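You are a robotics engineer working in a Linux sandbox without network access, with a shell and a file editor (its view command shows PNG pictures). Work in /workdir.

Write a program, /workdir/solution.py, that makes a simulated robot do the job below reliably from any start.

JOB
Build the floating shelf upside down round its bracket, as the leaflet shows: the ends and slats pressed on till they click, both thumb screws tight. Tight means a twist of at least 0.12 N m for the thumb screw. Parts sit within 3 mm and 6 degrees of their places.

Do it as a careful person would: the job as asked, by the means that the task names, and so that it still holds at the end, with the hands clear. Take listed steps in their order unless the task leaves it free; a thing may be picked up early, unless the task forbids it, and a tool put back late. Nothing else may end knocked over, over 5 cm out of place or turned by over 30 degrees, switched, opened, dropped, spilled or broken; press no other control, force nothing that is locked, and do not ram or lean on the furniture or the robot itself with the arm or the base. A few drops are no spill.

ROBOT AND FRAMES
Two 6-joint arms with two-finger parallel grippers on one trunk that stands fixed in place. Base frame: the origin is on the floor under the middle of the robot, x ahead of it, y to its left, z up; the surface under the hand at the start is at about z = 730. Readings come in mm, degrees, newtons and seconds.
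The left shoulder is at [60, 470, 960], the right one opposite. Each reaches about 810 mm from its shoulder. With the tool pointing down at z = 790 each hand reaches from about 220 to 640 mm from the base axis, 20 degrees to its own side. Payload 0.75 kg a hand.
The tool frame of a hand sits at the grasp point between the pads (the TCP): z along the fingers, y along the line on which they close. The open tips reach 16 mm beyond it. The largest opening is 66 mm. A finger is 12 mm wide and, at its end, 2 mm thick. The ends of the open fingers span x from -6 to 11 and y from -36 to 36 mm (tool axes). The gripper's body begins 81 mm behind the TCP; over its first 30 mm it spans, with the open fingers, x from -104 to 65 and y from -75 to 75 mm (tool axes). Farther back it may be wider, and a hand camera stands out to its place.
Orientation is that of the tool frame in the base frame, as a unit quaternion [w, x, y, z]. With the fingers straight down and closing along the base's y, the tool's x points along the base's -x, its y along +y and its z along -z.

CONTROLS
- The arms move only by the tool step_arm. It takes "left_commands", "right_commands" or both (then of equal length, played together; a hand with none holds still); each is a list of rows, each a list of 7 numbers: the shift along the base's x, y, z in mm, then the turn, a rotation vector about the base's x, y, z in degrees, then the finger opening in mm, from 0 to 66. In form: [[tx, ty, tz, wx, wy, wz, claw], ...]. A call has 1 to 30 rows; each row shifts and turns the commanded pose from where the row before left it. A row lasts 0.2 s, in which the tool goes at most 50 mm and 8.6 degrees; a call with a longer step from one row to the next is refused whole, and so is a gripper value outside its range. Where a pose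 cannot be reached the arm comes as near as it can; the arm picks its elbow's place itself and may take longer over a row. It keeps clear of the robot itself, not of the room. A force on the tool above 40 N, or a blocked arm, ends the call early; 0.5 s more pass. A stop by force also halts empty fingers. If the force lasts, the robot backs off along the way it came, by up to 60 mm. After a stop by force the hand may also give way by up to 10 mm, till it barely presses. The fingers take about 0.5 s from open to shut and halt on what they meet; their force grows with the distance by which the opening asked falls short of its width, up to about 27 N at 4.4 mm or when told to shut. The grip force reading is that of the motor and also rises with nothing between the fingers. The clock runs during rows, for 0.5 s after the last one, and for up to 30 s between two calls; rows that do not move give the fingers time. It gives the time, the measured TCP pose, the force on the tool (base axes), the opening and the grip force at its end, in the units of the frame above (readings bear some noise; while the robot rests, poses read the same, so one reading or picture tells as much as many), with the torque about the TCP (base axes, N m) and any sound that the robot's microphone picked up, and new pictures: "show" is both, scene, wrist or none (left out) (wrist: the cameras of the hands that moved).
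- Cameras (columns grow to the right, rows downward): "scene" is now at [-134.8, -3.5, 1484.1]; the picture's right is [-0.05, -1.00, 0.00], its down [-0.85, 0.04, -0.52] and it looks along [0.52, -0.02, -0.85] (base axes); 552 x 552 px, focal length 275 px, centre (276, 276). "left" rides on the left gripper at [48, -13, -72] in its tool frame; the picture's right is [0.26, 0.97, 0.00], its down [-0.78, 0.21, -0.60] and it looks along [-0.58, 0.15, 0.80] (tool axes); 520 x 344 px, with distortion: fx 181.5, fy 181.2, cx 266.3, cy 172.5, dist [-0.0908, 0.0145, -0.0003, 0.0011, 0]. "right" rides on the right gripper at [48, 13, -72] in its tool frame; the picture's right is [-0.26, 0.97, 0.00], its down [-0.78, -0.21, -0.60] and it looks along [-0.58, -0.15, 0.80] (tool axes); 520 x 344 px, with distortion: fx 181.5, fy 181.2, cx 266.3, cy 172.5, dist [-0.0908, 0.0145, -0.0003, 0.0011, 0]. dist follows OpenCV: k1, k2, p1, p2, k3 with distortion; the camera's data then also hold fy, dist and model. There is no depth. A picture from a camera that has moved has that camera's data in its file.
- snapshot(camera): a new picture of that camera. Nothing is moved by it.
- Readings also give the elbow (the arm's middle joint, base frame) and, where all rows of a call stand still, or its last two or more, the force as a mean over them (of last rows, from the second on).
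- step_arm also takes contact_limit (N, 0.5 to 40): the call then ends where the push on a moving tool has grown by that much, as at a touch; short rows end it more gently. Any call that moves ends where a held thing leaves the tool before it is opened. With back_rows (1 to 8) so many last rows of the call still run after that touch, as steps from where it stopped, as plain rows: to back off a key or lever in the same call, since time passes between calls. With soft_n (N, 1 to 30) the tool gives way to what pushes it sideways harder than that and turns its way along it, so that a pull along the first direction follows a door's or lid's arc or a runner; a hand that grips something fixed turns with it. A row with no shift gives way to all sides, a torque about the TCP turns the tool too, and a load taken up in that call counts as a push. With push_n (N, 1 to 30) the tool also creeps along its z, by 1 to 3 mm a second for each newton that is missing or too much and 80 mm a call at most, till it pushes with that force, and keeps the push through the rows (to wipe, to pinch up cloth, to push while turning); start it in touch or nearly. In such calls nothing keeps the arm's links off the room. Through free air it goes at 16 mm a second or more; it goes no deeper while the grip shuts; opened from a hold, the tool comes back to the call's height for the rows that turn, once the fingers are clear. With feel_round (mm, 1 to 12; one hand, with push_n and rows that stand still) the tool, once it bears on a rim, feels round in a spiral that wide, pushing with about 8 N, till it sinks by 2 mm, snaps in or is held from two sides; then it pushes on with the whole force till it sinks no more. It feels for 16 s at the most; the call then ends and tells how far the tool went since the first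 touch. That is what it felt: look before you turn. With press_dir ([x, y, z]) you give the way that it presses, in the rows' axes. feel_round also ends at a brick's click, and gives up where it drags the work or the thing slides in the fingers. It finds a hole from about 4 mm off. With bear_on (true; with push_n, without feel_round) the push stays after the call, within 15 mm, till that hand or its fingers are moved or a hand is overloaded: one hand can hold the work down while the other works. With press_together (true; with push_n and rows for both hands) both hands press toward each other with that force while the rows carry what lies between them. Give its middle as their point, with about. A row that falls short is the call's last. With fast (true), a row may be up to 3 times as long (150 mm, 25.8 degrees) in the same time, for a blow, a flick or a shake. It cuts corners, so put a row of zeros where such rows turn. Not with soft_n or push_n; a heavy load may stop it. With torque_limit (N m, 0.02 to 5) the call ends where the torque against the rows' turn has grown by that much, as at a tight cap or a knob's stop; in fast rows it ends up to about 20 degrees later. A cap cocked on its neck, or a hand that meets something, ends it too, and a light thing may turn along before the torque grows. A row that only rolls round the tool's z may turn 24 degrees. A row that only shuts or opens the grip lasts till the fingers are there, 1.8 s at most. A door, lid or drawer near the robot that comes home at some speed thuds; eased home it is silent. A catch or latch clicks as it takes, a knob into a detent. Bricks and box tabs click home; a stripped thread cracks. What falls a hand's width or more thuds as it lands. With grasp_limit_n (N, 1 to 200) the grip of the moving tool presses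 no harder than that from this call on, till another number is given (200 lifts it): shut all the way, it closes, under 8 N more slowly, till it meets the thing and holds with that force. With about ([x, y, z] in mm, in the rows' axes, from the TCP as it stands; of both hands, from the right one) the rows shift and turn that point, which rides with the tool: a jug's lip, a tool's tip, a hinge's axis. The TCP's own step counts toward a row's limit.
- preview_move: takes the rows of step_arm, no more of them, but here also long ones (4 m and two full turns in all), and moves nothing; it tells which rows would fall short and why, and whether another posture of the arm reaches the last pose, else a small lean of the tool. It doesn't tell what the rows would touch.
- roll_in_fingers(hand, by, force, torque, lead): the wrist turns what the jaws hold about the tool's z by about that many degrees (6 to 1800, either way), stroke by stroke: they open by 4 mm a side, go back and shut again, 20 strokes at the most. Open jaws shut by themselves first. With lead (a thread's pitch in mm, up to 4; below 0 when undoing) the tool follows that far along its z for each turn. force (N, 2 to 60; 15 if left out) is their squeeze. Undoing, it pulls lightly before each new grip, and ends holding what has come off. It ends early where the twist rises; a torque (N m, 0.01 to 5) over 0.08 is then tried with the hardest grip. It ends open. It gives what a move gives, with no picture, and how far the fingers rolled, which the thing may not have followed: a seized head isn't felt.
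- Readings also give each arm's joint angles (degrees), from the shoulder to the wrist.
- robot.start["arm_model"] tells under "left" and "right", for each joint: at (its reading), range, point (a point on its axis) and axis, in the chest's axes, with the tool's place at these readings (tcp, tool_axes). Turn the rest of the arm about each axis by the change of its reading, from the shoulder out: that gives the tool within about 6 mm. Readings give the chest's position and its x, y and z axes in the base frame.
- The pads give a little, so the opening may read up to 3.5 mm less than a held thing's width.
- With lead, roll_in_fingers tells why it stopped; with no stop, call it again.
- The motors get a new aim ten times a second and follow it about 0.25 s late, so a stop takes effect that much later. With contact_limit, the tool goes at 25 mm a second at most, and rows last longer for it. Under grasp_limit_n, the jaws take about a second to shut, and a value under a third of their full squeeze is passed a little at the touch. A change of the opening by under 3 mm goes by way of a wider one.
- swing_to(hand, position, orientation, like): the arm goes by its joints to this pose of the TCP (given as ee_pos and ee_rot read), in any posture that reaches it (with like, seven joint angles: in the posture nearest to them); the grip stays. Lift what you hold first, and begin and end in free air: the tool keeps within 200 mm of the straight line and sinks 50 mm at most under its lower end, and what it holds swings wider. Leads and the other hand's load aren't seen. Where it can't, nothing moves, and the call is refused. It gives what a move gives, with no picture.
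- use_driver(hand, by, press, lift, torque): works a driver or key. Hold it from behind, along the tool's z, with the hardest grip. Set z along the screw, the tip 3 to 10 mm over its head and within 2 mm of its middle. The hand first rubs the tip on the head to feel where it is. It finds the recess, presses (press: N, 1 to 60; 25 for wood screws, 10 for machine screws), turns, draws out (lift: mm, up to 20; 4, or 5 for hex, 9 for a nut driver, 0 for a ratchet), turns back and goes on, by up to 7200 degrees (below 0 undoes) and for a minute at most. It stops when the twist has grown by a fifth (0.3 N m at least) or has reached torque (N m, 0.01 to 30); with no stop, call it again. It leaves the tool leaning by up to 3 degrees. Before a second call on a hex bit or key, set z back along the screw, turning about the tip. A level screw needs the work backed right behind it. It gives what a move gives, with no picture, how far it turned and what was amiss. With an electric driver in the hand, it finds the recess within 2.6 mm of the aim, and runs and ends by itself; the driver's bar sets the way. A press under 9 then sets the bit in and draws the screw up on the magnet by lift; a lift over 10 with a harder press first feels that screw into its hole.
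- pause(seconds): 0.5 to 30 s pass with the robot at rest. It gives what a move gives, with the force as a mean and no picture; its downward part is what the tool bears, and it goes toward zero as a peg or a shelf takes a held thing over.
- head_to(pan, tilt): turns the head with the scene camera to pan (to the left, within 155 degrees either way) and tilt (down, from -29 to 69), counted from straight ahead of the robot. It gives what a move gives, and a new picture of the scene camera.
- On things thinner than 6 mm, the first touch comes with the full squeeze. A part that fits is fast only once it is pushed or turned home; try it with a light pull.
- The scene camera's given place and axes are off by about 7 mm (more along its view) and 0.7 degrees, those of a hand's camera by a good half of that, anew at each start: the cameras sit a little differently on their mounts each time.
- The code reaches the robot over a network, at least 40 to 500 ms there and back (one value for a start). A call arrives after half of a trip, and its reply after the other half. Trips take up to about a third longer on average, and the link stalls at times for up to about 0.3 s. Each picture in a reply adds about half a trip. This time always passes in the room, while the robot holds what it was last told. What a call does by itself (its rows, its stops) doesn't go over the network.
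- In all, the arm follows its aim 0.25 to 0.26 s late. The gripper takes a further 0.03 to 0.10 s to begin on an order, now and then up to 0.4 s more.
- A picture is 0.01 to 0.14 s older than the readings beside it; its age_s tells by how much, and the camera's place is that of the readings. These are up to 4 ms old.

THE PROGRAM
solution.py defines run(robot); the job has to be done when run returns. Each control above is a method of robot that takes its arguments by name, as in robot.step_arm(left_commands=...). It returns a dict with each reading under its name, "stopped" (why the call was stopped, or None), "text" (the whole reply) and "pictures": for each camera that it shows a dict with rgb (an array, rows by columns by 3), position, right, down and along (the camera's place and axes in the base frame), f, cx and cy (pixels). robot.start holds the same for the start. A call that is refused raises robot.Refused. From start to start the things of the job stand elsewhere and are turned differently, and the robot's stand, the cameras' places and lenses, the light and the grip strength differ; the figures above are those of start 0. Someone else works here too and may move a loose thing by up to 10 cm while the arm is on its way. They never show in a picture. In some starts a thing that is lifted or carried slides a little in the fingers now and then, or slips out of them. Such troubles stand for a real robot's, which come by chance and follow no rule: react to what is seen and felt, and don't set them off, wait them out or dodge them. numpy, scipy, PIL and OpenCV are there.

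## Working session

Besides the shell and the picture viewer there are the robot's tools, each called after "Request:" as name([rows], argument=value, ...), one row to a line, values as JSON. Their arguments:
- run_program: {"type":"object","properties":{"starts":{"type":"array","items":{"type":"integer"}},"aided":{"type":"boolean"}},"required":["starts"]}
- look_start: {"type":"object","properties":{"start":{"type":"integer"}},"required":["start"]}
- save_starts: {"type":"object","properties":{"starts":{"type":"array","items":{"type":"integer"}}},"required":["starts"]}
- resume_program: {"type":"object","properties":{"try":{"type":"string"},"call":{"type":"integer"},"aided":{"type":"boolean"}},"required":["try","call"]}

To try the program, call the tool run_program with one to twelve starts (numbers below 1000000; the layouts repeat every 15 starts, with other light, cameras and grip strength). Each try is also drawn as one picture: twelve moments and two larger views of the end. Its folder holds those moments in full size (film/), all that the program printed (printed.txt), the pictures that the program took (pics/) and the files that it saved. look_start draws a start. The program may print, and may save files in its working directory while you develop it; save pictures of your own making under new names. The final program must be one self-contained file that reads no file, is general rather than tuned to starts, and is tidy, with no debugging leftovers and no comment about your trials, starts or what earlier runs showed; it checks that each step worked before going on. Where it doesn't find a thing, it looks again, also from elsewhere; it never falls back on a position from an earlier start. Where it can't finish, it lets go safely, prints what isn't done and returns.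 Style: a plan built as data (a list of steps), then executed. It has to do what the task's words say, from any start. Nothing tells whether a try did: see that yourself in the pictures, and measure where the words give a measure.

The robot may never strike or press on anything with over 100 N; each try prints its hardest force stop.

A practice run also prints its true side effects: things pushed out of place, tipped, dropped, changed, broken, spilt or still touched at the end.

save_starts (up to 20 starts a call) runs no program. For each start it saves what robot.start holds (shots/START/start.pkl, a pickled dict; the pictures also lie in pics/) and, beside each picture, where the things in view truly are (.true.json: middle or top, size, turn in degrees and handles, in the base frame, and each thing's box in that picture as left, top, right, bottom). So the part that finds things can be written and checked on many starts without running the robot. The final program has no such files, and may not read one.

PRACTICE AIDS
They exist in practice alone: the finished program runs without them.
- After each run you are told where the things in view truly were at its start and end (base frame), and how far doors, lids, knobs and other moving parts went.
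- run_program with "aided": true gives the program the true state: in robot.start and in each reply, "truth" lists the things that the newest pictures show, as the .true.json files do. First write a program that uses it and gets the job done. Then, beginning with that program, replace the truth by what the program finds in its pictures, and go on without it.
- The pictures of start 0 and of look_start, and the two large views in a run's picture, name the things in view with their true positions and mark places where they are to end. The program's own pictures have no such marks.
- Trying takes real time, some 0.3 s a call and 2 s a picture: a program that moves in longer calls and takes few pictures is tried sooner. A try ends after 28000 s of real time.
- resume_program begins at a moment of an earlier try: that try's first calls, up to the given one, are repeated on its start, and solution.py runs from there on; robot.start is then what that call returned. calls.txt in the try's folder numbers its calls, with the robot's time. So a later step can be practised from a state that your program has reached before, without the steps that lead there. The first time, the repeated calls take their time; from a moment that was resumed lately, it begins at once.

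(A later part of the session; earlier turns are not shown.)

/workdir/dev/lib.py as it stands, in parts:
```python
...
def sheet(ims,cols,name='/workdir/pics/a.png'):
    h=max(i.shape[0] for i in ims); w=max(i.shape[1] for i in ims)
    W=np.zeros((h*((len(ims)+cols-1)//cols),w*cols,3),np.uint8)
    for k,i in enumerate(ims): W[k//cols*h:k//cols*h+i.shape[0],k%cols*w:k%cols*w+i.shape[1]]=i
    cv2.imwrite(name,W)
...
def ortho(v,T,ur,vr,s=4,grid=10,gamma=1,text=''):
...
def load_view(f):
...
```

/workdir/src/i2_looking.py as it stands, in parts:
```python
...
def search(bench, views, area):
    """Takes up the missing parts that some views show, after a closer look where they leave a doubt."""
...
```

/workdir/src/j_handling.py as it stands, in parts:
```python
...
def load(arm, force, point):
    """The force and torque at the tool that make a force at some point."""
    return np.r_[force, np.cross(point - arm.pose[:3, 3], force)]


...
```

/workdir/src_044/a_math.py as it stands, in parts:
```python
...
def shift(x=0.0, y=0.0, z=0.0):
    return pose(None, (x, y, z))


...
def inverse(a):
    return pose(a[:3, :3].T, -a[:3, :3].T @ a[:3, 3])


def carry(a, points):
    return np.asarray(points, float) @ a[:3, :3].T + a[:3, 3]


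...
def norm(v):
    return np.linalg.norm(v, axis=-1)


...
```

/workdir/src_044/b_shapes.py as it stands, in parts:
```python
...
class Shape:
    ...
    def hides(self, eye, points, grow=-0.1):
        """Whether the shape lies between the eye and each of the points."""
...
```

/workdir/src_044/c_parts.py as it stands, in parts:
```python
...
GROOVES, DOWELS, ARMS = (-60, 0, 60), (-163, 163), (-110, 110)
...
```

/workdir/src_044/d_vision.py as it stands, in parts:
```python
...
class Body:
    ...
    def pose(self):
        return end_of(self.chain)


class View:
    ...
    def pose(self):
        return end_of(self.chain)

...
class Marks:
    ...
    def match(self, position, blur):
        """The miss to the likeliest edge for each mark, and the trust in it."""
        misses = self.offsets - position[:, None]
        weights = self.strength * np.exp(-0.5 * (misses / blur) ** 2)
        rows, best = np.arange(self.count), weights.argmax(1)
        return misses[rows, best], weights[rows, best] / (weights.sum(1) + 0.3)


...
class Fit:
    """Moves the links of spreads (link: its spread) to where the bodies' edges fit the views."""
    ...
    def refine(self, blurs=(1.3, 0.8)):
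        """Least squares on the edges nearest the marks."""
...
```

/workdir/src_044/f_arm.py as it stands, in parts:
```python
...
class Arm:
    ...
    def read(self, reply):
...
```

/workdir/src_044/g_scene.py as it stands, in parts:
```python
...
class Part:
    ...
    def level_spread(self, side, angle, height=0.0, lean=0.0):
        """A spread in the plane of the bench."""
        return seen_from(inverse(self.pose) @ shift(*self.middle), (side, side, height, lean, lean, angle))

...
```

View /workdir/pics/a.png

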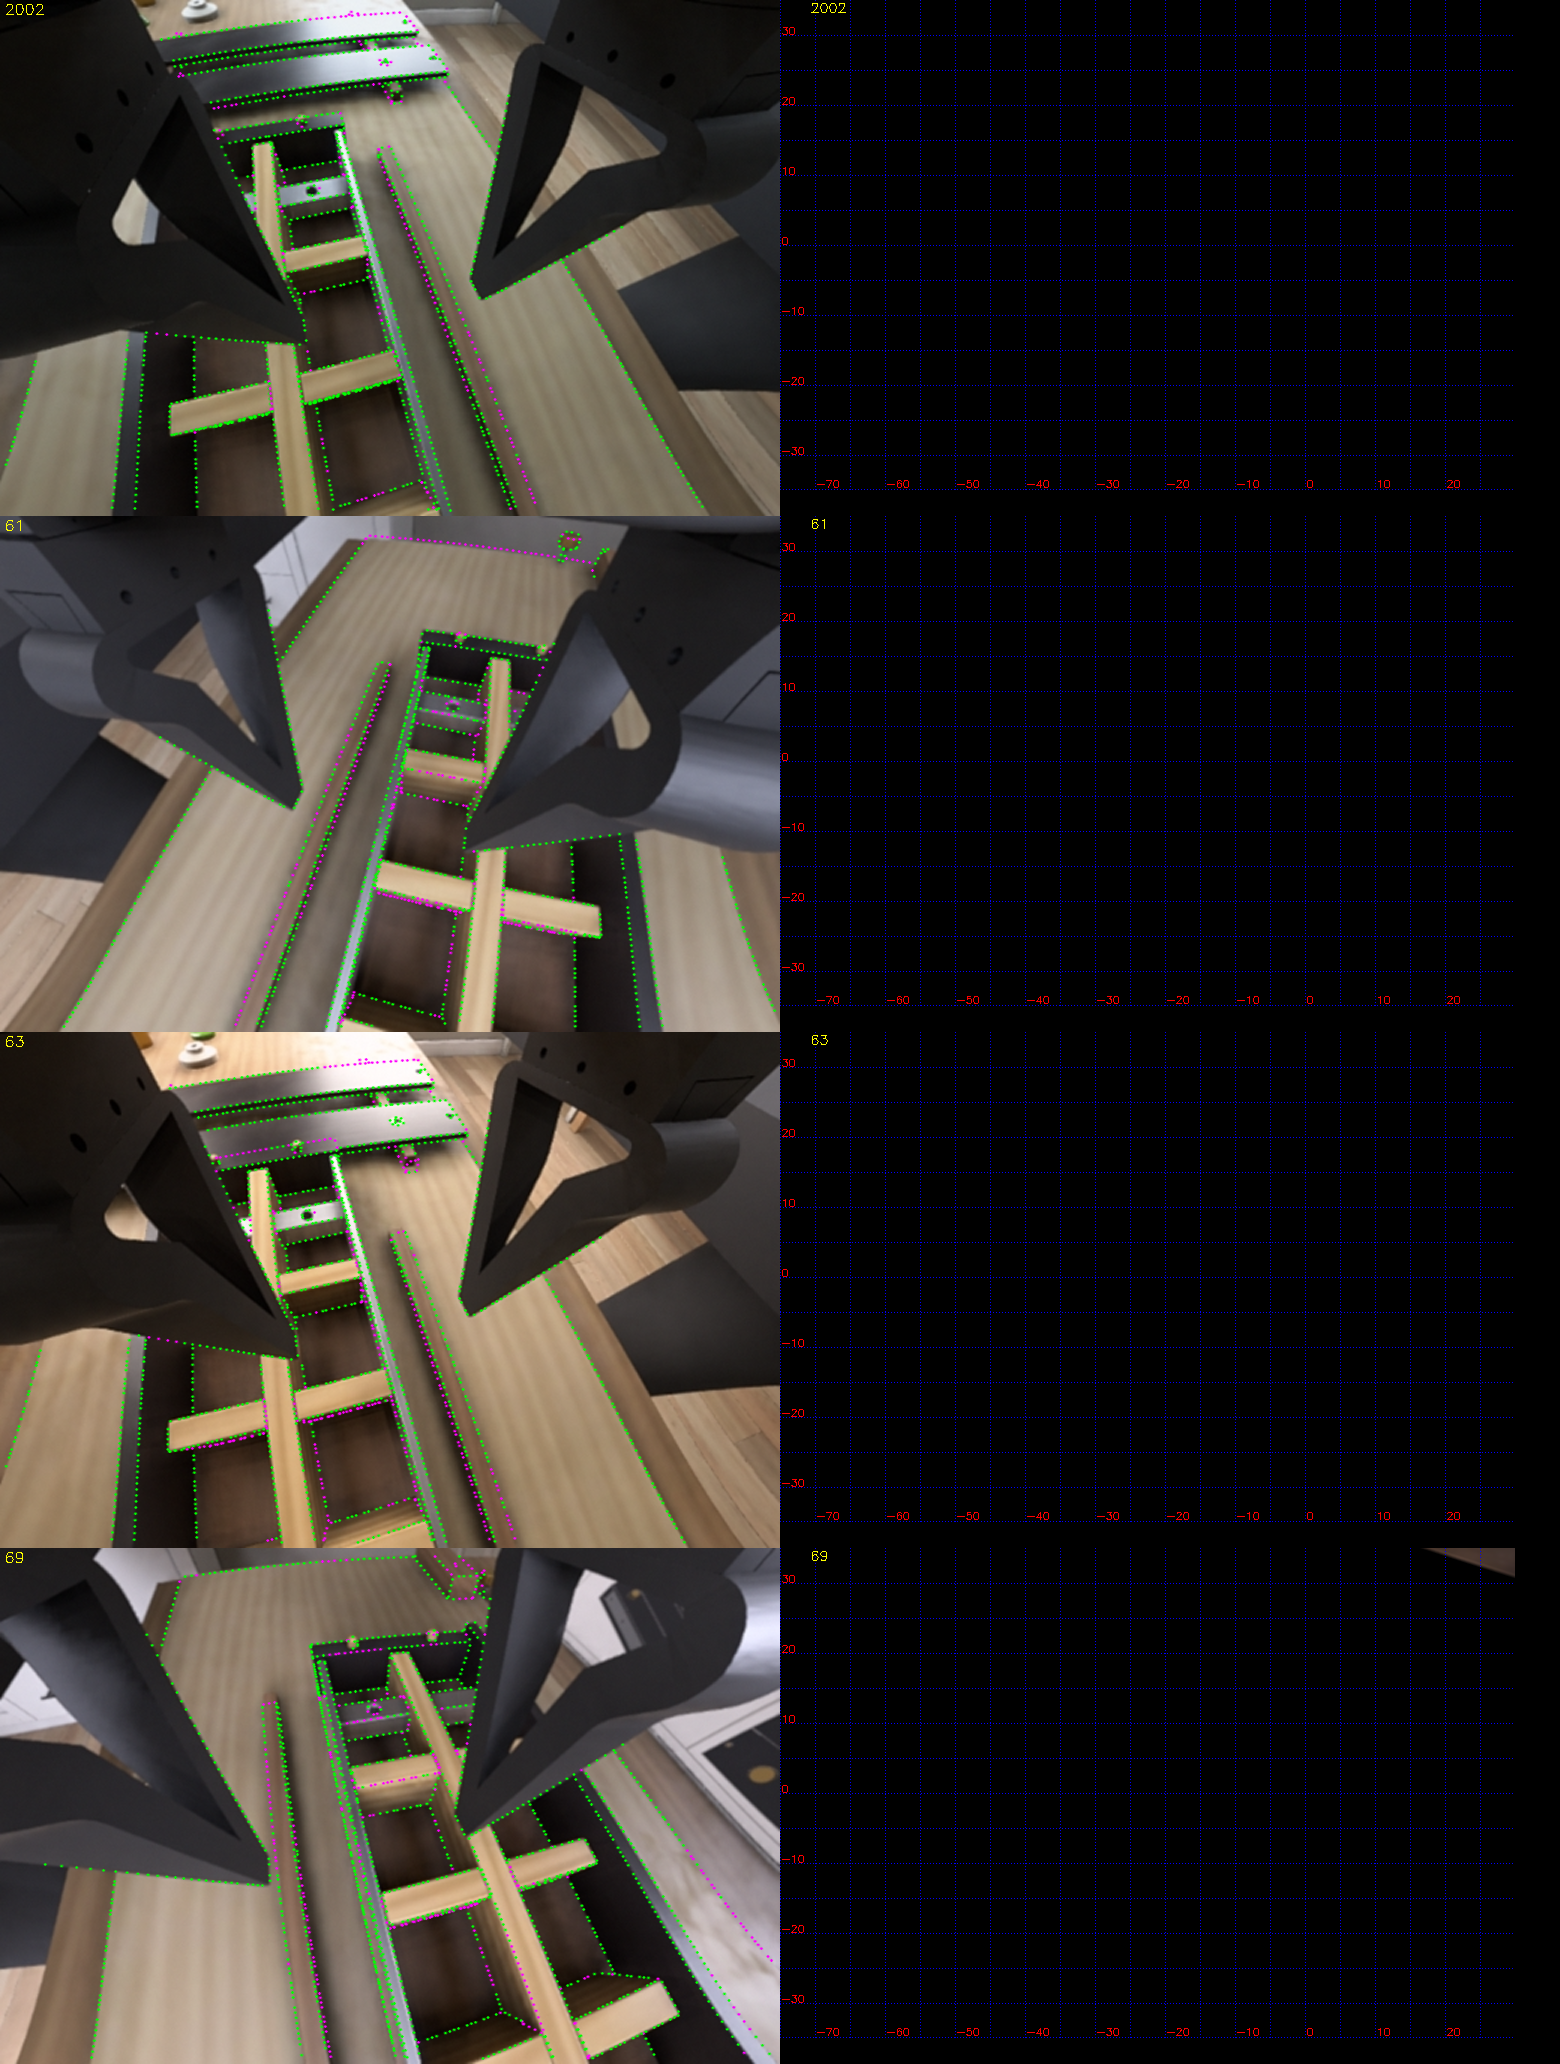

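```bash
cd /workdir; export OMP_NUM_THREADS=1 OPENBLAS_NUM_THREADS=1; cat > dev/y1.py <<'E'
exec(open('/workdir/dev/lib.py').read())
import re
rows=[]
for f in sorted(glob.glob('runs/04[45]_start*/v*.pkl')):
    n=int(f[-7:-4])
    if n>140: continue
    d=pickle.load(open(f,'rb')); B=[(P,on) for nm,P,on in d['parts'] if nm=='bracket']
    if not B or B[0][1]=='arm': continue
    cam=d['tool']@d['mount']
    for y in ARMS:
        h=carry(B[0][0],(-23.5,y,23.5)); c=carry(inverse(cam),h)
        if c[2]>0 and abs(c[0]/c[2])<0.9 and abs(c[1]/c[2])<0.7: rows.append((c[2]/max((cam[2,3]-h[2])/norm(c),.1),f,y))
rows.sort(); ims=[]; seen=set()
for r,f,y in rows:
    if f[:-8] in seen: continue
    v=load_view(f); B=next(p for p in v.parts if p.name=='bracket'); h=carry(B.pose,[(-23.5,y,23.6)])
    if any(b.shape.hides(carry(inverse(b.pose),v.pose[:3,3]),carry(inverse(b.pose),h))[0] for b in v.parts+v.fingers): continue
    seen.add(f[:-8]); print(round(r),f,y)
    Fit([v],[B],{B.link:B.level_spread(1,0.5)}).refine()
    ims.append(ortho(v,B.pose@shift(0,y,23.5),(-55,10),(-15,15),s=8,grid=5,text=f[5:]))
    if len(ims)==9: break
sheet(ims,3)
E
timeout 500 python dev/y1.py
```

```text
85 runs/044_start1002/v098.pkl 110
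119 runs/045_start2003/v079.pkl 110
119 runs/045_start69/v056.pkl 110
123 runs/044_start1014/v026.pkl -110
125 runs/044_start45/v044.pkl 110
127 runs/044_start43/v030.pkl 110
127 runs/045_start2008/v061.pkl 110
135 runs/045_start61/v037.pkl 110
138 runs/045_start2001/v130.pkl -110
```

View /workdir/pics/a.png

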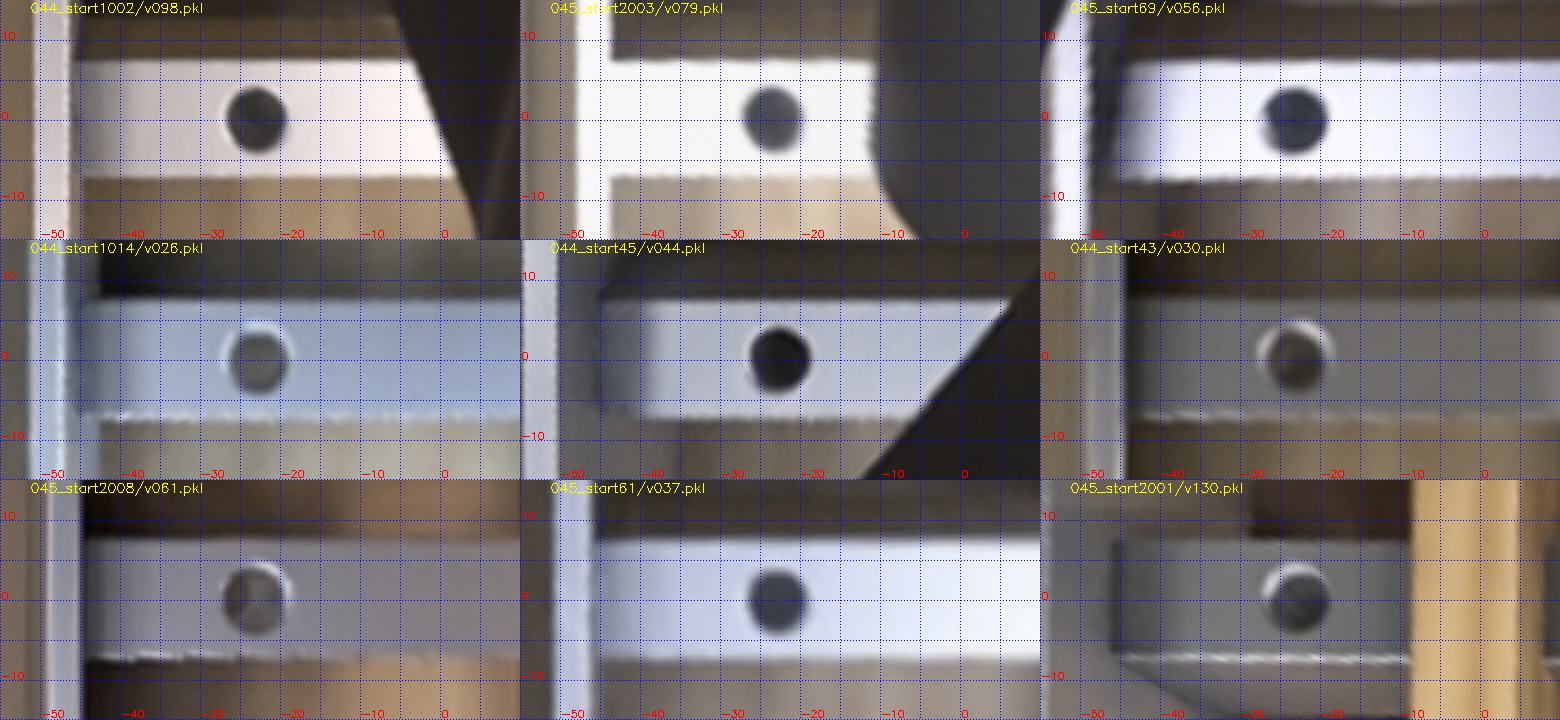

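```bash
cd /workdir; export OMP_NUM_THREADS=1 OPENBLAS_NUM_THREADS=1; cat > dev/y2.py <<'E'
import pickle,glob,sys,numpy as np,re
np.set_printoptions(precision=1,suppress=True,linewidth=200)
A=[];Bb=[];C=[]
for d in sorted(glob.glob('runs/03[89]_start*')+glob.glob('runs/04*_start*')):
    try: L=open(d+'/dev.txt').read().split('\n')
    except: continue
    phase=None; R={0:[],1:[],2:[]}; est=None; fin=0
    for l in L:
        if 'FINAL bracket' in l: phase=0; R[0]=[]; est=l.split('bracket')[1].split(']')[0]
        if 'STEP tighten' in l and phase==0: phase=None
        if ' finish ' in l: phase=1 if phase is None else phase
        if 'STEP tighten the left' in l: phase=-1
        if ' finish ' in l and phase==-1: phase=2
        if phase==-1 and (m:=re.search(r'\] depth ([\d.]+)',l)) and float(m[1])>18: phase=2
        if (m:=re.match(r'\[(\d+) c\d+\]  look (\d+) ',l)) and phase in R:
            try: t=pickle.load(open(f'{d}/v{int(m[2]):03d}.pkl','rb'))['truth'] or []
            except: continue
            b=[x for x in t if 'bracket' in x['name']]; p=[x for x in t if 'panel' in x['name']]
            if b and p:
                a=np.radians(p[0]['yaw']+90); Rm=np.array([[np.cos(a),np.sin(a)],[-np.sin(a),np.cos(a)]]); o=Rm@(np.subtract(b[0]['centre'],p[0]['centre'])[:2])
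                R[phase].append((*o,b[0]['yaw']-p[0]['yaw']))
    if est: print(d[5:],est[:24],*[(str(np.mean(R[k],0))+'/%d'%len(R[k]) if R[k] else '-') for k in R])
    for k,S in zip(R,(A,Bb,C)):
        if R[k]: S.append(np.mean(R[k],0))
for S in (A,Bb,C): print(np.median(S,0),np.mean(S,0),np.std(S,0),len(S))
E
timeout 550 python dev/y2.py
```

```text
038_start0  [0.53 0.01 -1.29 0.12 3 - - -
038_start10  [0.14 -0.04 -1.09 0.12  - - -
038_start9  [0.96 0.09 -1.01 -0.01  - - -
040_start18  [-0.36 0.14 -2.22 0.12  [-6.   0.8  0. ]/57 [-7.  -0.1 -0.2]/10 [-8.3  0.   0. ]/16
040_start19  [-0.17 0.14 -1.73 0.06  [-8.2  0.8  0.4]/41 [-8.   0.2  1. ]/10 [-8.   0.8  0. ]/10
040_start22  [0.35 0.09 -0.92 0.02 0 [-8.2  0.4 -0.8]/41 - -
040_start23  [-0.28 0. -0.36 -0.17 0 [-7.7 -0.3  0.3]/62 - -
041_start32  [-0.96 -0.38 0.21 -0.11 [-8.6 -0.9  1. ]/34 [-9.  -0.8  1. ]/10 [-8.5 -0.6  0. ]/13
041_start35  [-0.64 0. -0.92 0.14 2. [-6.8 -1.4  0.1]/34 [-8.  -0.8  0. ]/11 [-8.7 -1.1  0. ]/7
041_start36  [-0.04 0.18 -1.8 0.07 1 [-7.   0.8  0. ]/81 - -
041_start37  [0.96 0.09 -1.43 0.08 1 [-6.8 -0.   0. ]/51 - -
041_start38  [-1.04 -0.23 -0.81 -0.1 [-8.7 -0.8  0.6]/46 [-9.  -1.3  1. ]/2 -
041_start39  [0.3 0.09 -1.26 0.06 1. [-7.9  0.   0. ]/98 - -
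041_start40  [-0.03 -0.01 -1.22 0.1  [-6.2 -0.5  0. ]/34 [-7.1  0.   0. ]/30 [-9.  -0.5  0.6]/7
041_start41  [0.51 0.07 -1.19 0.07 1 [-8.1 -0.2 -0.1]/89 - -
041_start42  [0.45 0.2 -2.19 0.09 1. [-6.2  1.   0. ]/36 [-7.   0.7 -0.2]/10 [-8.   0.1  0. ]/5
041_start43  [0.37 -0.46 0.26 0.15 0 [-9.5 -0.7  0. ]/43 [-9.9 -0.7  0. ]/19 [-9.3 -0.3 -0.8]/10
041_start44  [0.61 0.15 -2.17 0. 1.3 [-6.4  1.4  0. ]/44 [-7.   0.9 -1. ]/13 [-9.2  1.1  0. ]/8
042_start37  [1.54 0.08 -0.94 0.01 1 [-6.1  0.2  0. ]/51 [-6.5 -0.3 -0.7]/10 -
042_start46  [0.65 -0. -0.75 -0.12 0 [-6.6 -1.3  0. ]/54 [-7.8 -0.4  0. ]/10 [-8.1 -0.3  0.5]/8
043_start37  [1.8 0.18 -0.25 0.31 0. [-8.2  1.  -0.6]/101 [-8.   0.8 -1. ]/11 [-9.8  0.7 -0.8]/8
043_start41  [1.13 0.08 -1.31 0.03 1 [-6.  0. -0.]/48 [-7.  -0.2  0. ]/10 [-8.  -0.1  0. ]/6
043_start43  [0.38 0.01 -1.14 0.1 2. [-14.9   0.5   0.3]/225 - -
043_start46  [0.79 -0.04 -1.32 -0.12 [-7.  -0.9 -0.1]/46 [-7.  -0.7 -1. ]/6 [-8.  -0.7  0. ]/6
043_start47  [-0.29 -0.01 0.22 -0.01 [-9.2  1.1  0. ]/36 [-9.  -0.1  0.2]/17 [-8.7 -0.3  0.2]/8
043_start48  [0.2 0.11 -1.67 0.07 1. [-6.9  0.4  0. ]/31 [-7.  -0.1 -1. ]/10 [-8.   0.4  0. ]/4
043_start50  [0.46 0.18 -2.33 0.04 2 [-6.8  0.8  0. ]/32 [-7.8  0.6  0. ]/10 [-8.7  1.   0. ]/6
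043_start55  [0.64 0.2 -2.16 0.06 1. [-6.5  1.6  0. ]/34 [-7.1  0.4 -1. ]/10 [-8.1  1.3  0. ]/4
044_start1008  [0.67 0.1 0.08 -0.1 0.4 [-6.3 -0.2 -0.2]/133 - -
044_start1014  [0.73 0.18 -2.47 0.08 2 [-6.   0.9  0. ]/129 [-7.   0.6 -1. ]/31 [-8.2  0.9  0. ]/14
044_start19  [-0.86 0.16 -1.39 0.04  [-8.9  0.5  0. ]/73 [-8.5  0.6  0. ]/12 [-8.3  0.8  0. ]/8
044_start38  [0.66 -0.01 -0.44 -0.13 [-7.  -0.8  0. ]/51 [-7.  -0.2  0. ]/395 -
044_start43  [1.11 0.13 -1.09 0.05 1 [-6.8  0.2  0.1]/30 [-8.  -0.3  0. ]/10 [-8.  -0.7 -0.3]/14
044_start45  [1.11 -0.01 -0.5 -0.01  [-6.  -1.1  0. ]/32 [-7.  -0.4 -1. ]/10 [-8.  -0.1  0. ]/6
044_start51  [1.8 -0.02 0.08 0.03 0. [-6.5 -0.5  0. ]/42 [-7.2 -0.4 -1. ]/10 [-8.2 -0.5 -0.5]/8
044_start56  [-0.18 0.05 -2.33 0.14  [-6.  -0.1  0. ]/35 [-7.7  0.4  0. ]/10 [-8.7  0.5  0. ]/6
044_start59  [-0.56 0.02 -1.29 0.1 3 [-6.9 -0.1  0.1]/32 [-8.  -0.6  0. ]/10 [-9. -1.  0.]/4
045_start2001  [0.59 0.05 -1.21 0.08 2 [-9.4 -0.2 -1.2]/69 - -
045_start2002  [0.79 0.02 -0.91 0.03 1 [-6.1 -0.4  0. ]/41 [-7.  -0.2 -1. ]/14 [-14.8  -1.    2. ]/10
045_start2003  [-0.29 -0.13 -0.62 -0.1 [-9.  -0.6  0.7]/112 [-10.7  -0.7   0. ]/10 [-10.   -0.7   0. ]/4
045_start2008  [-0.14 0.15 -1.37 0.02  [-7.1  0.4 -0.1]/36 [-8.   0.5 -0.8]/10 [-8.2  0.4  0.2]/10
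045_start61  [-0.49 -0.04 -2.84 -0.0 [-6.3 -1.4  0. ]/25 [-7.  -0.9  0. ]/17 [-8.8 -1.4  0.3]/6
045_start62  [0.05 0.06 -1.21 0.07 1 [-6.9  0.1  0. ]/34 [-7.   0.3 -0.7]/14 [-8.   0.1  0. ]/8
045_start63  [0.38 -0.02 -0.93 0.06  [-6.3  0.1  0. ]/33 [-7.8 -0.1 -0.2]/10 [-8.   0.   0.7]/6
045_start65  [-0.52 0.14 -2.27 0.11  [-7.   0.9 -0.1]/35 [-7.  0. -1.]/10 [-8.2  0.5  0.4]/10
045_start69  [2.11 0.08 0.5 -0.09 -0 [-6.1  0.3  0. ]/52 [-7.   0.9 -0.8]/10 [-7.9  1.5  0. ]/12
045_start70  [0.18 -0.06 -1.27 0.12  [-5.8 -0.5  0. ]/59 [-7.1  0.3  0. ]/10 [-8.7  0.  -0.7]/6
045_start72  [0.33 0.17 -2.66 0.09 2 [-6.1  0.6  0. ]/30 [-7.   0.7 -1. ]/10 [-8.4  0.8  0.4]/18
[-6.8  0.   0. ] [-7.3  0.   0. ] [1.6 0.7 0.3] 45
[-7.1 -0.1 -0.1] [-7.6 -0.  -0.3] [0.9 0.6 0.6] 36
[-8.3  0.   0. ] [-8.7  0.1  0.1] [1.2 0.7 0.5] 33
```

```bash
cd /workdir; export OMP_NUM_THREADS=1 OPENBLAS_NUM_THREADS=1; cat > dev/y2.py <<'E'
import pickle,glob,sys,numpy as np,re
np.set_printoptions(precision=1,suppress=True,linewidth=200)
names=['slide0','left','plain','drilled','screw1','screw2']; ALL={k:[] for k in names}
for d in sorted(sum([glob.glob(f'runs/{int(r):03d}_start*') for r in sys.argv[1:]],[])):
    try: L=open(d+'/dev.txt').read().split('\n')
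    except: continue
    phase=None; R={k:[] for k in names}; est=None; prev=None; e0=''
    for l in L:
        if 'FINAL bracket' in l: est=l.split('bracket')[1].split(']')[0].split()[0]
        if '] slide 0' in l: R['slide0']=[prev]; phase='left'; R['left']=[]; e0=l.split('slide 0')[1].split()[0]
        if 'STEP set the plain' in l: phase='left'
        if 'hover' in l and phase=='left': phase=None
        if 'FINAL plain' in l: phase='plain'
        if 'hover' in l and phase=='plain': phase=None
        if 'FINAL drilled' in l: phase='drilled'
        if 'STEP tighten' in l and phase=='drilled': phase=None
        if 'STEP put the left' in l: phase='screw1'
        if 'STEP tighten the left' in l: phase=-1
        if phase==-1 and (m:=re.search(r'\] depth ([\d.]+)',l)) and float(m[1])>18: phase='screw2'
        if (m:=re.match(r'\[(\d+) c\d+\]  look (\d+) ',l)) and int(m[2])>60:
            try: t=pickle.load(open(f'{d}/v{int(m[2]):03d}.pkl','rb'))['truth'] or []
            except: continue
            b=[x for x in t if 'bracket' in x['name']]; p=[x for x in t if 'panel' in x['name']]
            if b and p:
                a=np.radians(p[0]['yaw']+90); Rm=np.array([[np.cos(a),np.sin(a)],[-np.sin(a),np.cos(a)]]); o=Rm@(np.subtract(b[0]['centre'],p[0]['centre'])[:2])
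                prev=(o[0],b[0]['yaw']-p[0]['yaw'])
                if phase in R: R[phase].append(prev)
    if est: print(d[5:].ljust(14),e0.ljust(7),est.ljust(7),*[(str(np.mean(R[k],0)) if R[k] else '-').ljust(12) for k in R])
    for k in R:
        if R[k]: ALL[k].append(np.mean(R[k],0))
for k,S in ALL.items(): print(k,np.median(S,0),np.mean(S,0),np.std(S,0),len(S))
E
timeout 550 python dev/y2.py 43 44 45; grep -n "BRACKET\|SLAT\|PANEL" src/h_planning.py
```

```text
043_start37    [0.41   [1.8    [-7.  0.]    [-7.2 -0.2]  [-7.8 -0.2]  [-9.9 -1.8]  [-8. -1.]    [-9.8 -0.8] 
043_start41    [-0.21  [1.13   [-7. -1.]    [-6.  0.]    [-6.  0.]    [-6.1 -0. ]  [-7.  0.]    [-8.  0.]   
043_start43    [-0.66  [0.38   [-8.  1.]    [-6.  1.]    [-6.2  0.6]  [-16.3   0.3] -            -           
043_start46    [-0.57  [0.79   [-7.  1.]    [-6.  1.]    [-6.7  0.1]  [-7.3 -0.6]  [-7. -1.]    [-8.  0.]   
043_start47    [-0.39  [-0.29  [-8.2  1. ]  [-8.2  0. ]  [-9.1  0. ]  [-9.4  0. ]  [-9.   0.2]  [-8.7  0.2] 
043_start48    [-0.62  [0.2    [-8.  0.]    [-6.  0.]    [-7.  0.]    [-7.  0.]    [-7. -1.]    [-8.  0.]   
043_start50    [0.31   [0.46   [-7.  0.]    [-6.  0.]    [-7.  0.]    [-7.  0.]    [-7.8  0. ]  [-8.7  0. ] 
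043_start55    [-0.34  [0.64   [-7.1  0. ]  [-5.1  0. ]  [-7.  0.]    [-6.9  0. ]  [-7.1 -1. ]  [-8.1  0. ] 
044_start1008  [-0.34  [0.67   [-8.  0.]    [-7.  0.]    [-6.4  0. ]  [-6.1 -0.4]  -            -           
044_start1014  [0.26   [0.73   [-6.  0.]    [-6.  0.]    [-6.  0.]    [-6.  0.]    [-7. -1.]    [-8.2  0. ] 
044_start19    [-0.38  [-0.86  [-8.  1.]    [-8.7  0. ]  -            [-9.  0.]    [-8.3  0. ]  [-8.3  0. ] 
044_start38    [-0.12  [0.66   [-8.  1.]    [-7.  0.]    [-7.  0.]    [-7.  0.]    [-7.  0.]    -           
044_start43    [-0.42  [1.11   [-8.  0.]    [-6.  0.]    [-7.  0.]    [-6.8  0.2]  [-8.  0.]    [-8.  -0.3] 
044_start45    [-0.67  [1.11   [-8.  0.]    [-6.  0.]    [-6.  0.]    [-6.  0.]    [-7. -1.]    [-8.  0.]   
044_start51    [-0.38  [1.8    [-7.  0.]    [-6.  0.]    [-6.  0.]    [-6.9  0. ]  [-7.2 -1. ]  [-8.2 -0.5] 
044_start56    [0.06   [-0.18  [-7.  0.]    [-6.  0.]    [-6.  0.]    [-6.  0.]    [-7.7  0. ]  [-8.7  0. ] 
044_start59    [-0.17  [-0.56  [-7.  0.]    [-7.  0.]    [-7.  0.]    [-6.8  0.2]  [-8.  0.]    [-9.  0.]   
045_start2001  [-0.36  [0.59   [-7.  1.]    [-7.5  0. ]  [-9.1 -1. ]  [-10.4  -1.9] -            -           
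045_start2002  [-0.2   [0.79   [-7.  0.]    [-7.  0.]    [-6.  0.]    [-6.  0.]    [-7. -1.]    [-14.8   2. ]
045_start2003  [-1.54  [-0.29  [-8.  0.]    [-8.5  1.2]  [-8.6  0.6]  [-11.  -0.]  [-10.7   0. ] [-10.   0.] 
045_start2008  [0.1    [-0.14  [-7.  0.]    [-7.1  0. ]  [-7.1  0. ]  [-7.1 -0.1]  [-8.  -0.8]  [-8.2  0.2] 
045_start61    [-0.63  [-0.49  [-7.1  0. ]  [-6.1  0. ]  [-6.6  0. ]  [-6.1  0. ]  [-7.  0.]    [-8.8  0.3] 
045_start62    [-0.09  [0.05   [-7.  0.]    [-7.  0.]    [-7.  0.]    [-6.8  0. ]  [-7. -1.]    [-8.  0.]   
045_start63    [-0.6   [0.38   [-8.  0.]    [-7.  0.]    [-6.  0.]    [-6.2  0. ]  [-7.8 -0.2]  [-8.   0.7] 
045_start65    [-0.22  [-0.52  [-8.  0.]    [-7.  0.]    [-7.  0.]    [-7.  -0.2]  [-7. -1.]    [-8.2  0.4] 
045_start69    [-0.08  [2.11   [-8.  0.]    [-7.  0.]    [-6.  0.]    [-6.  0.]    [-7.  -0.8]  [-7.9  0. ] 
045_start70    [0.54   [0.18   [-7. -1.]    [-6.  0.]    [-5.6  0. ]  [-6.  0.]    [-7.1  0. ]  [-8.7 -0.7] 
045_start72    [-0.21  [0.33   [-8.2  0. ]  [-6.1  0. ]  [-6.1  0. ]  [-6.2  0. ]  [-7. -1.]    [-8.4  0.4] 
slide0 [-7.1  0. ] [-7.5  0.1] [0.6 0.5] 28
left [-6.5  0. ] [-6.7  0.1] [0.8 0.3] 28
plain [-6.7  0. ] [-6.8  0. ] [0.9 0.3] 27
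drilled [-6.9  0. ] [-7.5 -0.2] [2.2 0.5] 28
screw1 [-7.1 -0.8] [-7.6 -0.5] [0.8 0.5] 25
screw2 [-8.2  0. ] [-8.7  0.1] [1.4 0.5] 24
88:    BRACKET: grasps(X, 4, [(-48, y, 17, abs(y) / 15) for y in (-20, 20)], -Z, FAN, droop=0.6),
89:    SLAT: grasps(Y, 55, [(x, 0, 8.5, abs(x) / 20) for x in (-30, 0, 30)], -Z, FAN[:5], droop=0.3, within=1.2)
91:    + flat_grasps(SLAT, Z, 6, [(x, 3, 0) for x in (-60, 60)], FLAT_FAN),
94:    PANEL: grasps(X, 8, [(56, y, 36, abs(y) / 100) for y in range(-150, 151, 50)], -Z, FAN)
97:GRASPS[DRILLED] = GRASPS[SLAT]
102:    return [place @ turn(Z, angle) for angle in range(0, 360, {SCREW: 30, BRACKET: 360}.get(shape, 180))]
267:    if part.shape is BRACKET:
277:    places, upright = resting_places(bench, part), part.shape not in (SCREW, BRACKET)
```

```bash
cd /workdir; cat src/h_planning.py
```

```text
# ---------------------------------------------------------------- grasps, reach and room

LEAFLET_X = 262.0
TRUNK = Shape([(-300, 183, -900, 900, 762, 832)] + [(-100, 175, y - 100, y + 100, 832, 1000) for y in (-470, 470)])


def finger_points():
    """Points on a finger's skin, in the finger's own axes."""
    points = []
    for back in (0, 2, 4, 7, 10, 14, 19, 25, 32, 40, 49, 59):
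        for share in np.linspace(0, 1, 4 + back // 10):
            x = -1.5 - 0.36 * back + share * (10 + 0.56 * back)
            outer = 2 + (0.22 + 0.22 * share) * back
            points += [(x, 16.3 - back, out) for out in np.linspace(0.08 * back, outer, 2 + back // 14)]
    return np.array(points)


def box_points(box, spacing):
    ticks = [np.linspace(low, high, int((high - low) / spacing) + 2) for low, high in zip(box[::2], box[1::2])]
    points = np.array(list(itertools.product(*ticks)))
    return points[(np.isclose(points, box[::2]) | np.isclose(points, box[1::2])).any(1)]


FINGER_POINTS = finger_points()
HAND_BOXES = [(-104, 62, -25, 25, -136, -100), (-20, 18, -75, 75, -115, -73), (18, 66, -30, 30, -100, -62)]
HAND_POINTS = np.concatenate([box_points(box, 14) for box in HAND_BOXES])
HAND_SHAPE = Shape([(-104, 65, -75, 75, -125, -81), (30, 68, -34, 34, -81, -62)])
HAND_ZONE = Shape([np.add(box, (-12, 12) * 3) for box in (*HAND_BOXES, (-20, 20, -35, 35, -75, 16))])
IN_THE_AIR = np.array([pose(matrix, (380, 0, 950)) for matrix in Rotation.random(2500, random_state=0).as_matrix()])
STAND_OFF, CAMERA = 130.0, (48, 0, -72)
BRUSHING = 20.0


def hand_points(opening):
    return np.concatenate([carry(finger_pose(side, opening), FINGER_POINTS) for side in (-1, 1)] + [HAND_POINTS])


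OPEN_HAND = hand_points(FULL_OPENING)


class Grasp:
    """A pose of the tool in a part's axes, the width that it holds, and how unwelcome it is."""

    def __init__(self, place, width, cost, droop=0.0, within=2.0, steady=True):
        self.pose, self.width, self.cost, self.droop, self.within, self.steady = place, width, cost, droop, within, steady


def grasps(closing, width, spots, approach, angles, **traits):
    """Grasps at some spots (x, y, z, cost), coming from a fan of directions round the closing axis."""
    result = []
    for (*spot, cost), angle, side in itertools.product(spots, angles, (1, -1)):
        along = rotation_of(closing * angle) @ approach
        axes = np.stack([np.cross(closing * side, along), closing * side, along], 1)
        result.append(Grasp(pose(axes, spot) @ inverse(PINCH), width, cost + (angle / 30) ** 2, **traits))
    return result


def flat_grasps(shape, closing, width, spots, angles):
    """Grasps at some spots (x, z, cost) of a part that lies on either side."""
    return [grasp for side in (1, -1) for grasp in grasps(
        closing, width, [(x, side * (deep - shape.high[1]), z, cost + deep / 4) for x, z, cost in spots for deep in (8, 10)],
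        -side * Y, angles)]


def knob_grasps(closing):
    """Grasps of a screw's knob. Those cost more in which the knob hides the shank from the hand's camera."""
    result = grasps(closing, 22.4, [(0, 0, 27.5, 0), (0, 0, 30, 1), (0, 0, 24.5, 2)], -Z, fan(15, 28, 38, 48))
    for grasp in result:
        aside = np.degrees(np.arccos(unit(carry(grasp.pose, CAMERA))[2]))
        grasp.cost += np.interp(aside, (24, 33), (2.5, 0))
    return result


def fan(*angles):
    return [0, *(side * angle for angle in angles for side in (-1, 1))]


FAN, FLAT_FAN = fan(10, 18, 25, 30, 35), fan(12, 24, 34)
GRASPS = {
    RIB: grasps(Y, 12, [(x, 0, z, z > 25) for x in (-19, 19) for z in (22, 28)] + [(-36, 0, 24, 3), (36, 0, 24, 3)], -Z, FAN)
    + flat_grasps(RIB, Z, 37, [(x, 18.5, abs(x) / 40) for x in (-26, -14, 14, 26)], FLAT_FAN)
    + flat_grasps(RIB, X, 41.5, [(x, z, 1) for x in (-27.25, 27.25) for z in (32, 35)], FLAT_FAN),
    END: grasps(Y, 14, [(x, 0, z, z > 20) for x in (-22, 22) for z in (18, 24)] + [(-42, 0, 20, 3), (42, 0, 20, 3)], -Z, FAN)
    + flat_grasps(END, Z, 32, [(x, 16, 0) for x in (-14, 14)], FLAT_FAN),
    SPAR: grasps(Y, 12, [(x, 0, z, abs(x) / 30 + (z > 20)) for x in (-85, -30, 30, 85) for z in (18, 24)], -Z, FAN)
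    + flat_grasps(SPAR, Z, 32, [(x, 16, abs(x) / 40) for x in (-85, -30, 30, 85)], FLAT_FAN)
    + flat_grasps(SPAR, X, 46.8, [(x, z, 3) for x in (-30, 30) for z in (3, 7)], FLAT_FAN),
    BRACKET: grasps(X, 4, [(-48, y, 17, abs(y) / 15) for y in (-20, 20)], -Z, FAN, droop=0.6),
    SLAT: grasps(Y, 55, [(x, 0, 8.5, abs(x) / 20) for x in (-30, 0, 30)], -Z, FAN[:5], droop=0.3, within=1.2)
    + grasps(Y, 55, [(x, 0, 7.5, abs(x) / 10) for x in (-90, -60, 60, 90)], -Z, FAN[:5], droop=0.3, within=1.2, steady=False)
    + flat_grasps(SLAT, Z, 6, [(x, 3, 0) for x in (-60, 60)], FLAT_FAN),
    SCREW: [grasp for closing in ring(0, 0, 0, 1, 24)[:12]
            for grasp in knob_grasps(closing) + grasps(closing, 5, [(0, 0, 9, 0)], Z, fan(18, 33, 48, 68, 90))],
    PANEL: grasps(X, 8, [(56, y, 36, abs(y) / 100) for y in range(-150, 151, 50)], -Z, FAN)
    + grasps(Y, 47.3, [(x, y, z, 2) for x in (-36, 0) for y in (-30, 30) for z in (12.5, 13.8)], -Z, FAN),
}
GRASPS[DRILLED] = GRASPS[SLAT]


def alike(shape, place):
    """The poses in which a shape looks the same as in this one."""
    return [place @ turn(Z, angle) for angle in range(0, 360, {SCREW: 30, BRACKET: 360}.get(shape, 180))]


def strain(arm, tool):
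    """How near a pose, or each of a stack, is to the limits of an arm: infinite beyond them."""
    joints = arm.joints_for(tool)
    cost = (np.maximum(75 - joints[..., 2], 0) / 22) ** 2 + (np.maximum(40 - joints[..., 4], 0) / 15) ** 2
    return np.where(((joints > EASY_LOW) & (joints < EASY_HIGH)).all(-1), cost, np.inf)


def room(bench, points, *apart):
    """How far some points stay from the table, the robot, the leaflet and the things on the bench."""
    result = min(points[:, 2].min() - TABLE_Z, TRUNK.clearance(carry(inverse(bench.trunk), points)).min())
    if bench.board.found:
        result = min(result, LEAFLET_X - carry(inverse(bench.board.pose), points)[:, 0].max())
    points = points[points[:, 2] < TABLE_Z + 130]
    for body in bench.bodies if len(points) else ():
        if body not in apart and not isinstance(getattr(body, "on", None), Arm):
            result = min(result, body.shape.clearance(carry(inverse(body.pose), points)).min())
    return result


def off_trunk(bench, tool):
    """How far a hand that comes down to a pose stays from the robot, which takes its fingers to be open."""
    points = carry(inverse(bench.trunk) @ tool, OPEN_HAND)
    return min(TRUNK.clearance(points + height * (Z - 0.1 * X)).min() for height in (0, 30, 65))


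def opening_for(bench, tool, width, body, *apart):
    """The opening that leaves the most room between the fingers, a body and all else, and that room."""
    choices = []
    for opening in np.unique(np.minimum(width + np.array([5, 8, 11, 15]), FULL_OPENING)):
        points = carry(tool, hand_points(opening))
        own = body.shape.clearance(carry(inverse(body.pose), points)).min()
        choices.append((opening, min(room(bench, points, *apart), own) if own > 0.3 else -9))
    return max(choices, key=lambda choice: np.ceil(2 * choice[1]) + choice[0] / 100)


class Stop:
    """A pose at which a part is to be taken or left, and what each grasp costs each arm there."""

    def __init__(self, bench, part, place, seat=False, lift=0.0):
        self.bench, self.part, self.place, self.lift, self.rooms = bench, part, place, lift, {}
        self.apart = [part]
        self.tools = place @ np.array([grasp.pose for grasp in GRASPS[part.shape]])
        self.costs = np.array([strain(arm, self.tools) * (1 if seat else 0.5) for arm in bench.arms])
        self.costs += [BRUSHING * (seat and not grasp.steady) for grasp in GRASPS[part.shape]]
        self.costs[:, tilt(self.tools) < 127] = np.inf
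        for leg in bench.failed_legs:
            if leg.start.part.shape is part.shape:
                unlike = norm((self.tools - place @ leg.grasp.pose)[:, :3, :3].reshape(-1, 9))
                self.costs[bench.arms.index(leg.arm)] += 0.5 * np.exp(-(unlike / 0.4) ** 2)

    def extra(self, _, index):
        """What a grasp costs besides, for lack of room. As a last resort a finger may brush something."""
        if index not in self.rooms:
            width = GRASPS[self.part.shape][index].width
            tool = moved(self.tools[index], Z * self.lift)
            body = Body(self.part.shape, [Link(moved(self.place, Z * self.lift))])
            clear = off_trunk(self.bench, tool)
            shut = room(self.bench, carry(tool, hand_points(width)), *self.apart)
            free = min(clear, shut, opening_for(self.bench, tool, width, body, *self.apart)[1]) if clear > 0.3 else -9
            self.rooms[index] = np.inf if free < -2.5 else 2 / free if free > 0.3 else BRUSHING + 4 * (0.3 - free)
        return self.rooms[index]

    def brushes(self, grasp):
        return self.extra(None, GRASPS[self.part.shape].index(grasp)) >= BRUSHING


def hands_apart(still, width, moving, opening):
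    """How far a hand that comes to a pose along its fingers stays from one that holds still."""
    points = np.concatenate([carry(inverse(still) @ moving @ shift(z=-back), hand_points(opening)) for back in (0, 25)])
    fingers = min(FINGER.clearance(carry(inverse(finger_pose(side, width)), points)).min() for side in (-1, 1))
    return min(fingers, HAND_SHAPE.clearance(points).min() - 18)


class Passing:
    """Stands for a stop at which one hand takes a part that it then passes to the other, turned over."""

    def __init__(self, stop):
        self.stop, self.bench, self.part, self.place, self.ways = stop, stop.bench, stop.part, stop.place, {}
        self.givers = [list(itertools.islice(ranked(stop, side), 12)) for side in (1, 0)]
        self.costs = np.array([np.full(len(stop.tools), givers[0][0] + 4 if givers else np.inf) for givers in self.givers])

    def extra(self, side, index):
        if (side, index) not in self.ways:
            taker, taken, best = self.bench.arms[side], GRASPS[self.part.shape][index], (np.inf,)
            for cost, given in self.givers[side]:
                cost -= self.givers[side][0][0]
                if cost < best[0] and given.pose[:3, 2] @ taken.pose[:3, 2] < 0.1:
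                    apart = min(hands_apart(a.pose, a.width, b.pose, b.width + 16) for a, b in ((given, taken), (taken, given)))
                    if apart > 4 and cost + 12 / apart < best[0]:
                        awkward, place = meeting_place((taker.other, given), (taker, taken))
                        best = min(best, (cost + 12 / apart + awkward, given, place), key=lambda way: way[0])
            self.ways[side, index] = best
        return self.ways[side, index][0]


def meeting_place(*holds):
    """The cost and the pose of a part in the air where both arms hold it most easily, each from its side."""
    middle = np.mean([(grasp.pose @ PINCH)[:3, 3] for _, grasp in holds], 0)
    places, costs = IN_THE_AIR @ shift(*-middle), 0
    for arm, grasp in holds:
        tools = places @ grasp.pose
        costs = costs + 0.5 * strain(arm, tools) + 0.1 * strain(arm, tools @ shift(z=-STAND_OFF))
        costs = costs + 2 * (1 + tools[:, 1, 2] * SIDES[arm.hand]) + (abs(arm.joints_for(tools)[:, 3]) / 120) ** 4
    best = np.nan_to_num(costs, nan=np.inf, posinf=np.inf).argmin()
    return np.nan_to_num(costs[best], nan=np.inf, posinf=np.inf), places[best]


def ranked(stop, side):
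    """The grasps that an arm can use at a stop, each with its cost, roughly the best first."""
    choices = GRASPS[stop.part.shape]
    costs = stop.costs[side] + [grasp.cost for grasp in choices]
    usable = [k for k in np.argsort(costs)[:np.isfinite(costs).sum()] if np.isfinite(stop.extra(side, k))]
    return sorted(((costs[k] + stop.extra(side, k), choices[k]) for k in usable), key=lambda choice: choice[0])


Leg = collections.namedtuple("Leg", "cost arm grasp start goal", defaults=(None,) * 4)


def cheapest(legs):
    return min(legs, key=lambda leg: leg.cost, default=Leg(np.inf))


def best_leg(start, goal, limit=np.inf):
    """The best arm and grasp with which to carry a part from one stop to another."""
    choices = GRASPS[start.part.shape]
    costs, best = start.costs + goal.costs + [grasp.cost for grasp in choices], Leg(np.inf)
    for side, index in zip(*np.unravel_index(np.argsort(costs, None), costs.shape)):
        cost = costs[side, index]
        if cost >= min(best.cost, limit):
            break
        for stop in (start, goal):
            cost += stop.extra(side, index) if cost < min(best.cost, limit) else 0
        if cost < min(best.cost, limit):
            best = Leg(cost, start.bench.arms[side], choices[index], start, goal)
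    return best


Hole = collections.namedtuple("Hole", "base place depth")


def holes(bench):
    """The holes of the block and the bushes of the seated slat in which no screw stands."""
    slats = [part for part in bench.parts if part.shape is DRILLED and part.fast]
    every = [Hole(bench.panel, slat.link.value @ shift(x, 0, 6), THREAD_START) for slat in slats for x in ARMS]
    every += [Hole(bench.block, shift(*at), BLOCK_DEPTH) for at in BLOCK_HOLES]
    screws = [part for part in bench.parts if part.shape is SCREW and not isinstance(part.on, Arm)]
    return [hole for hole in every if all(norm((standing_in(hole) - part.pose)[:2, 3]) > 18 for part in screws)]


def standing_in(hole):
    return hole.base.pose @ hole.place @ shift(z=-hole.depth)


def hole_near(bench, point):
    return next((hole for hole in holes(bench) if norm(standing_in(hole)[:2, 3] - point[:2]) < 10), None)


def resting_places(bench, part):
    """Upright poses in which a part may be left: a screw in a hole, and the bracket on its rail."""
    board = bench.board.pose
    if part.shape is SCREW:
        return np.array([place for hole in holes(bench) for place in alike(SCREW, standing_in(hole))]).reshape(-1, 4, 4)
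    if part.shape is BRACKET:
        return board @ np.array([shift(x, y) for x in (-104, -98) for y in range(-45, 46, 9)])
    headings = np.array([turn(Z, angle) for angle in range(0, 360, 15)])
    places = np.array([shift(x, y) for x in range(-160, 161, 16) for y in range(-384, 385, 16)])[:, None] @ headings
    reach = abs(places[..., :2, :2] @ part.shape.corners[:, :2].T + places[..., :2, 3:]).max(-1)
    return board @ places[(reach < (172, 397)).all(-1)]


def free_spots(bench, part, keep_out):
    """Poses in which a part may be left with room round it, each with a cost for being tight."""
    places, upright = resting_places(bench, part), part.shape not in (SCREW, BRACKET)
    places = places[bench.random.permutation(len(places))[:8000]]
    rim = box_points((*np.c_[part.shape.low, part.shape.high][:2].ravel(), 4, 16), 14) if upright else part.shape.points[::3]
    points = places[:, None, :3, 3] + rim @ places[:, :3, :3].transpose(0, 2, 1)
    obstacles = [other for other in bench.parts if other is not part and (part.shape is not SCREW or other in bench.loose())]
    obstacles += keep_out + [Body(Shape(RAILS), bench.board.chain), bench.block] * upright
    free = np.full(len(places), 60.0)
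    for body in obstacles:
        free = np.minimum(free, body.shape.clearance(carry(inverse(body.pose), points.reshape(-1, 3))).reshape(-1, len(rim)).min(1))
    return [(25 / left, place) for left, place in zip(free, places) if left > (7 if upright else 1.5)]


def best_detour(start, keep_out, onward=()):
    """The best leg to a free spot. Its cost includes that of going on from there to one of some stops."""
    bench, part, options = start.bench, start.part, []
    own = np.array([grasp.cost for grasp in GRASPS[part.shape]])
    for cost, place in free_spots(bench, part, keep_out)[:1200]:
        stop, cost = Stop(bench, part, place), cost + norm(place[:3, 3] - start.place[:3, 3]) / 300
        later = min(((stop.costs + goal.costs + own).min() for goal in onward), default=0)
        options.append((cost + later + (start.costs + stop.costs + own).min(), cost, stop))
    best = Leg(np.inf)
    for tried, (least, cost, stop) in enumerate(sorted(options, key=lambda option: option[0])):
        if least >= best.cost - 0.5 or (tried > 50 and best.arm) or tried > 400:
            break
        leg = best_leg(start, stop, best.cost - cost)
        if leg.arm:
            cost += leg.cost
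            cost += cheapest(best_leg(stop, goal, best.cost - cost) for goal in onward).cost if onward else 0
            best = cheapest([best, leg._replace(cost=cost)])
    return best


def travel(bench, arm, target, within=4.0):
    """Takes an arm through free air to a pose, in the lowest arc that clears everything."""
    goal = arm.joints_for(target)
    if np.isnan(goal).any():
        raise Trouble(f"the {arm.hand} arm does not reach")
    points = hand_points(max(arm.width, arm.opening))[::3]
    if arm.held:
        points = np.r_[points, carry(arm.held.link.value, arm.held.shape.points[::4])]
    least = min(room(bench, carry(arm.pose, points)) - 2, room(bench, carry(target, points)) - 2, 18)
    shares = np.linspace(0, 1, 61)[:, None]
    for rise in (0, 3, 6, 10, 15, 22):
        along = ((shares - 0.12) / 0.76).clip(0, 1) if rise else shares
        arc = np.minimum(np.minimum(shares, 1 - shares) / 0.12, 1)
        path = arm.joints + (goal - arm.joints) * along - arc * (0, rise, 0, 0, -rise, 0)
        tools = [arm.true_pose(joints) for joints in path]
        if room(bench, np.concatenate([carry(tool, points) for tool in tools[2:-2:2]])) > least:
            break
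    steps = np.array([gap(a, b) for a, b in zip(tools, tools[1:])])
    way = np.r_[0, np.cumsum(np.maximum(norm(steps[:, :3]) / (30 if arm.held else 42), norm(steps[:, 3:]) / 8))]
    count = int(way[-1] + 2)
    ticks = np.interp(np.arange(1, count + 1), [0, 1, count - 1, count], [0, 0.5, count - 1.5, count - 1])
    rows = np.array([np.interp(ticks * way[-1] / (count - 1), way, column) for column in path.T]).T
    arm.follow(list(rows), rest=1)
    arm.go(target, within)


def park(bench, arm):
    place = shift(270, 500 * SIDES[arm.hand], 960) @ DOWN
    if arm.miss(place) > 60:
        travel(bench, arm, place, 30)
```

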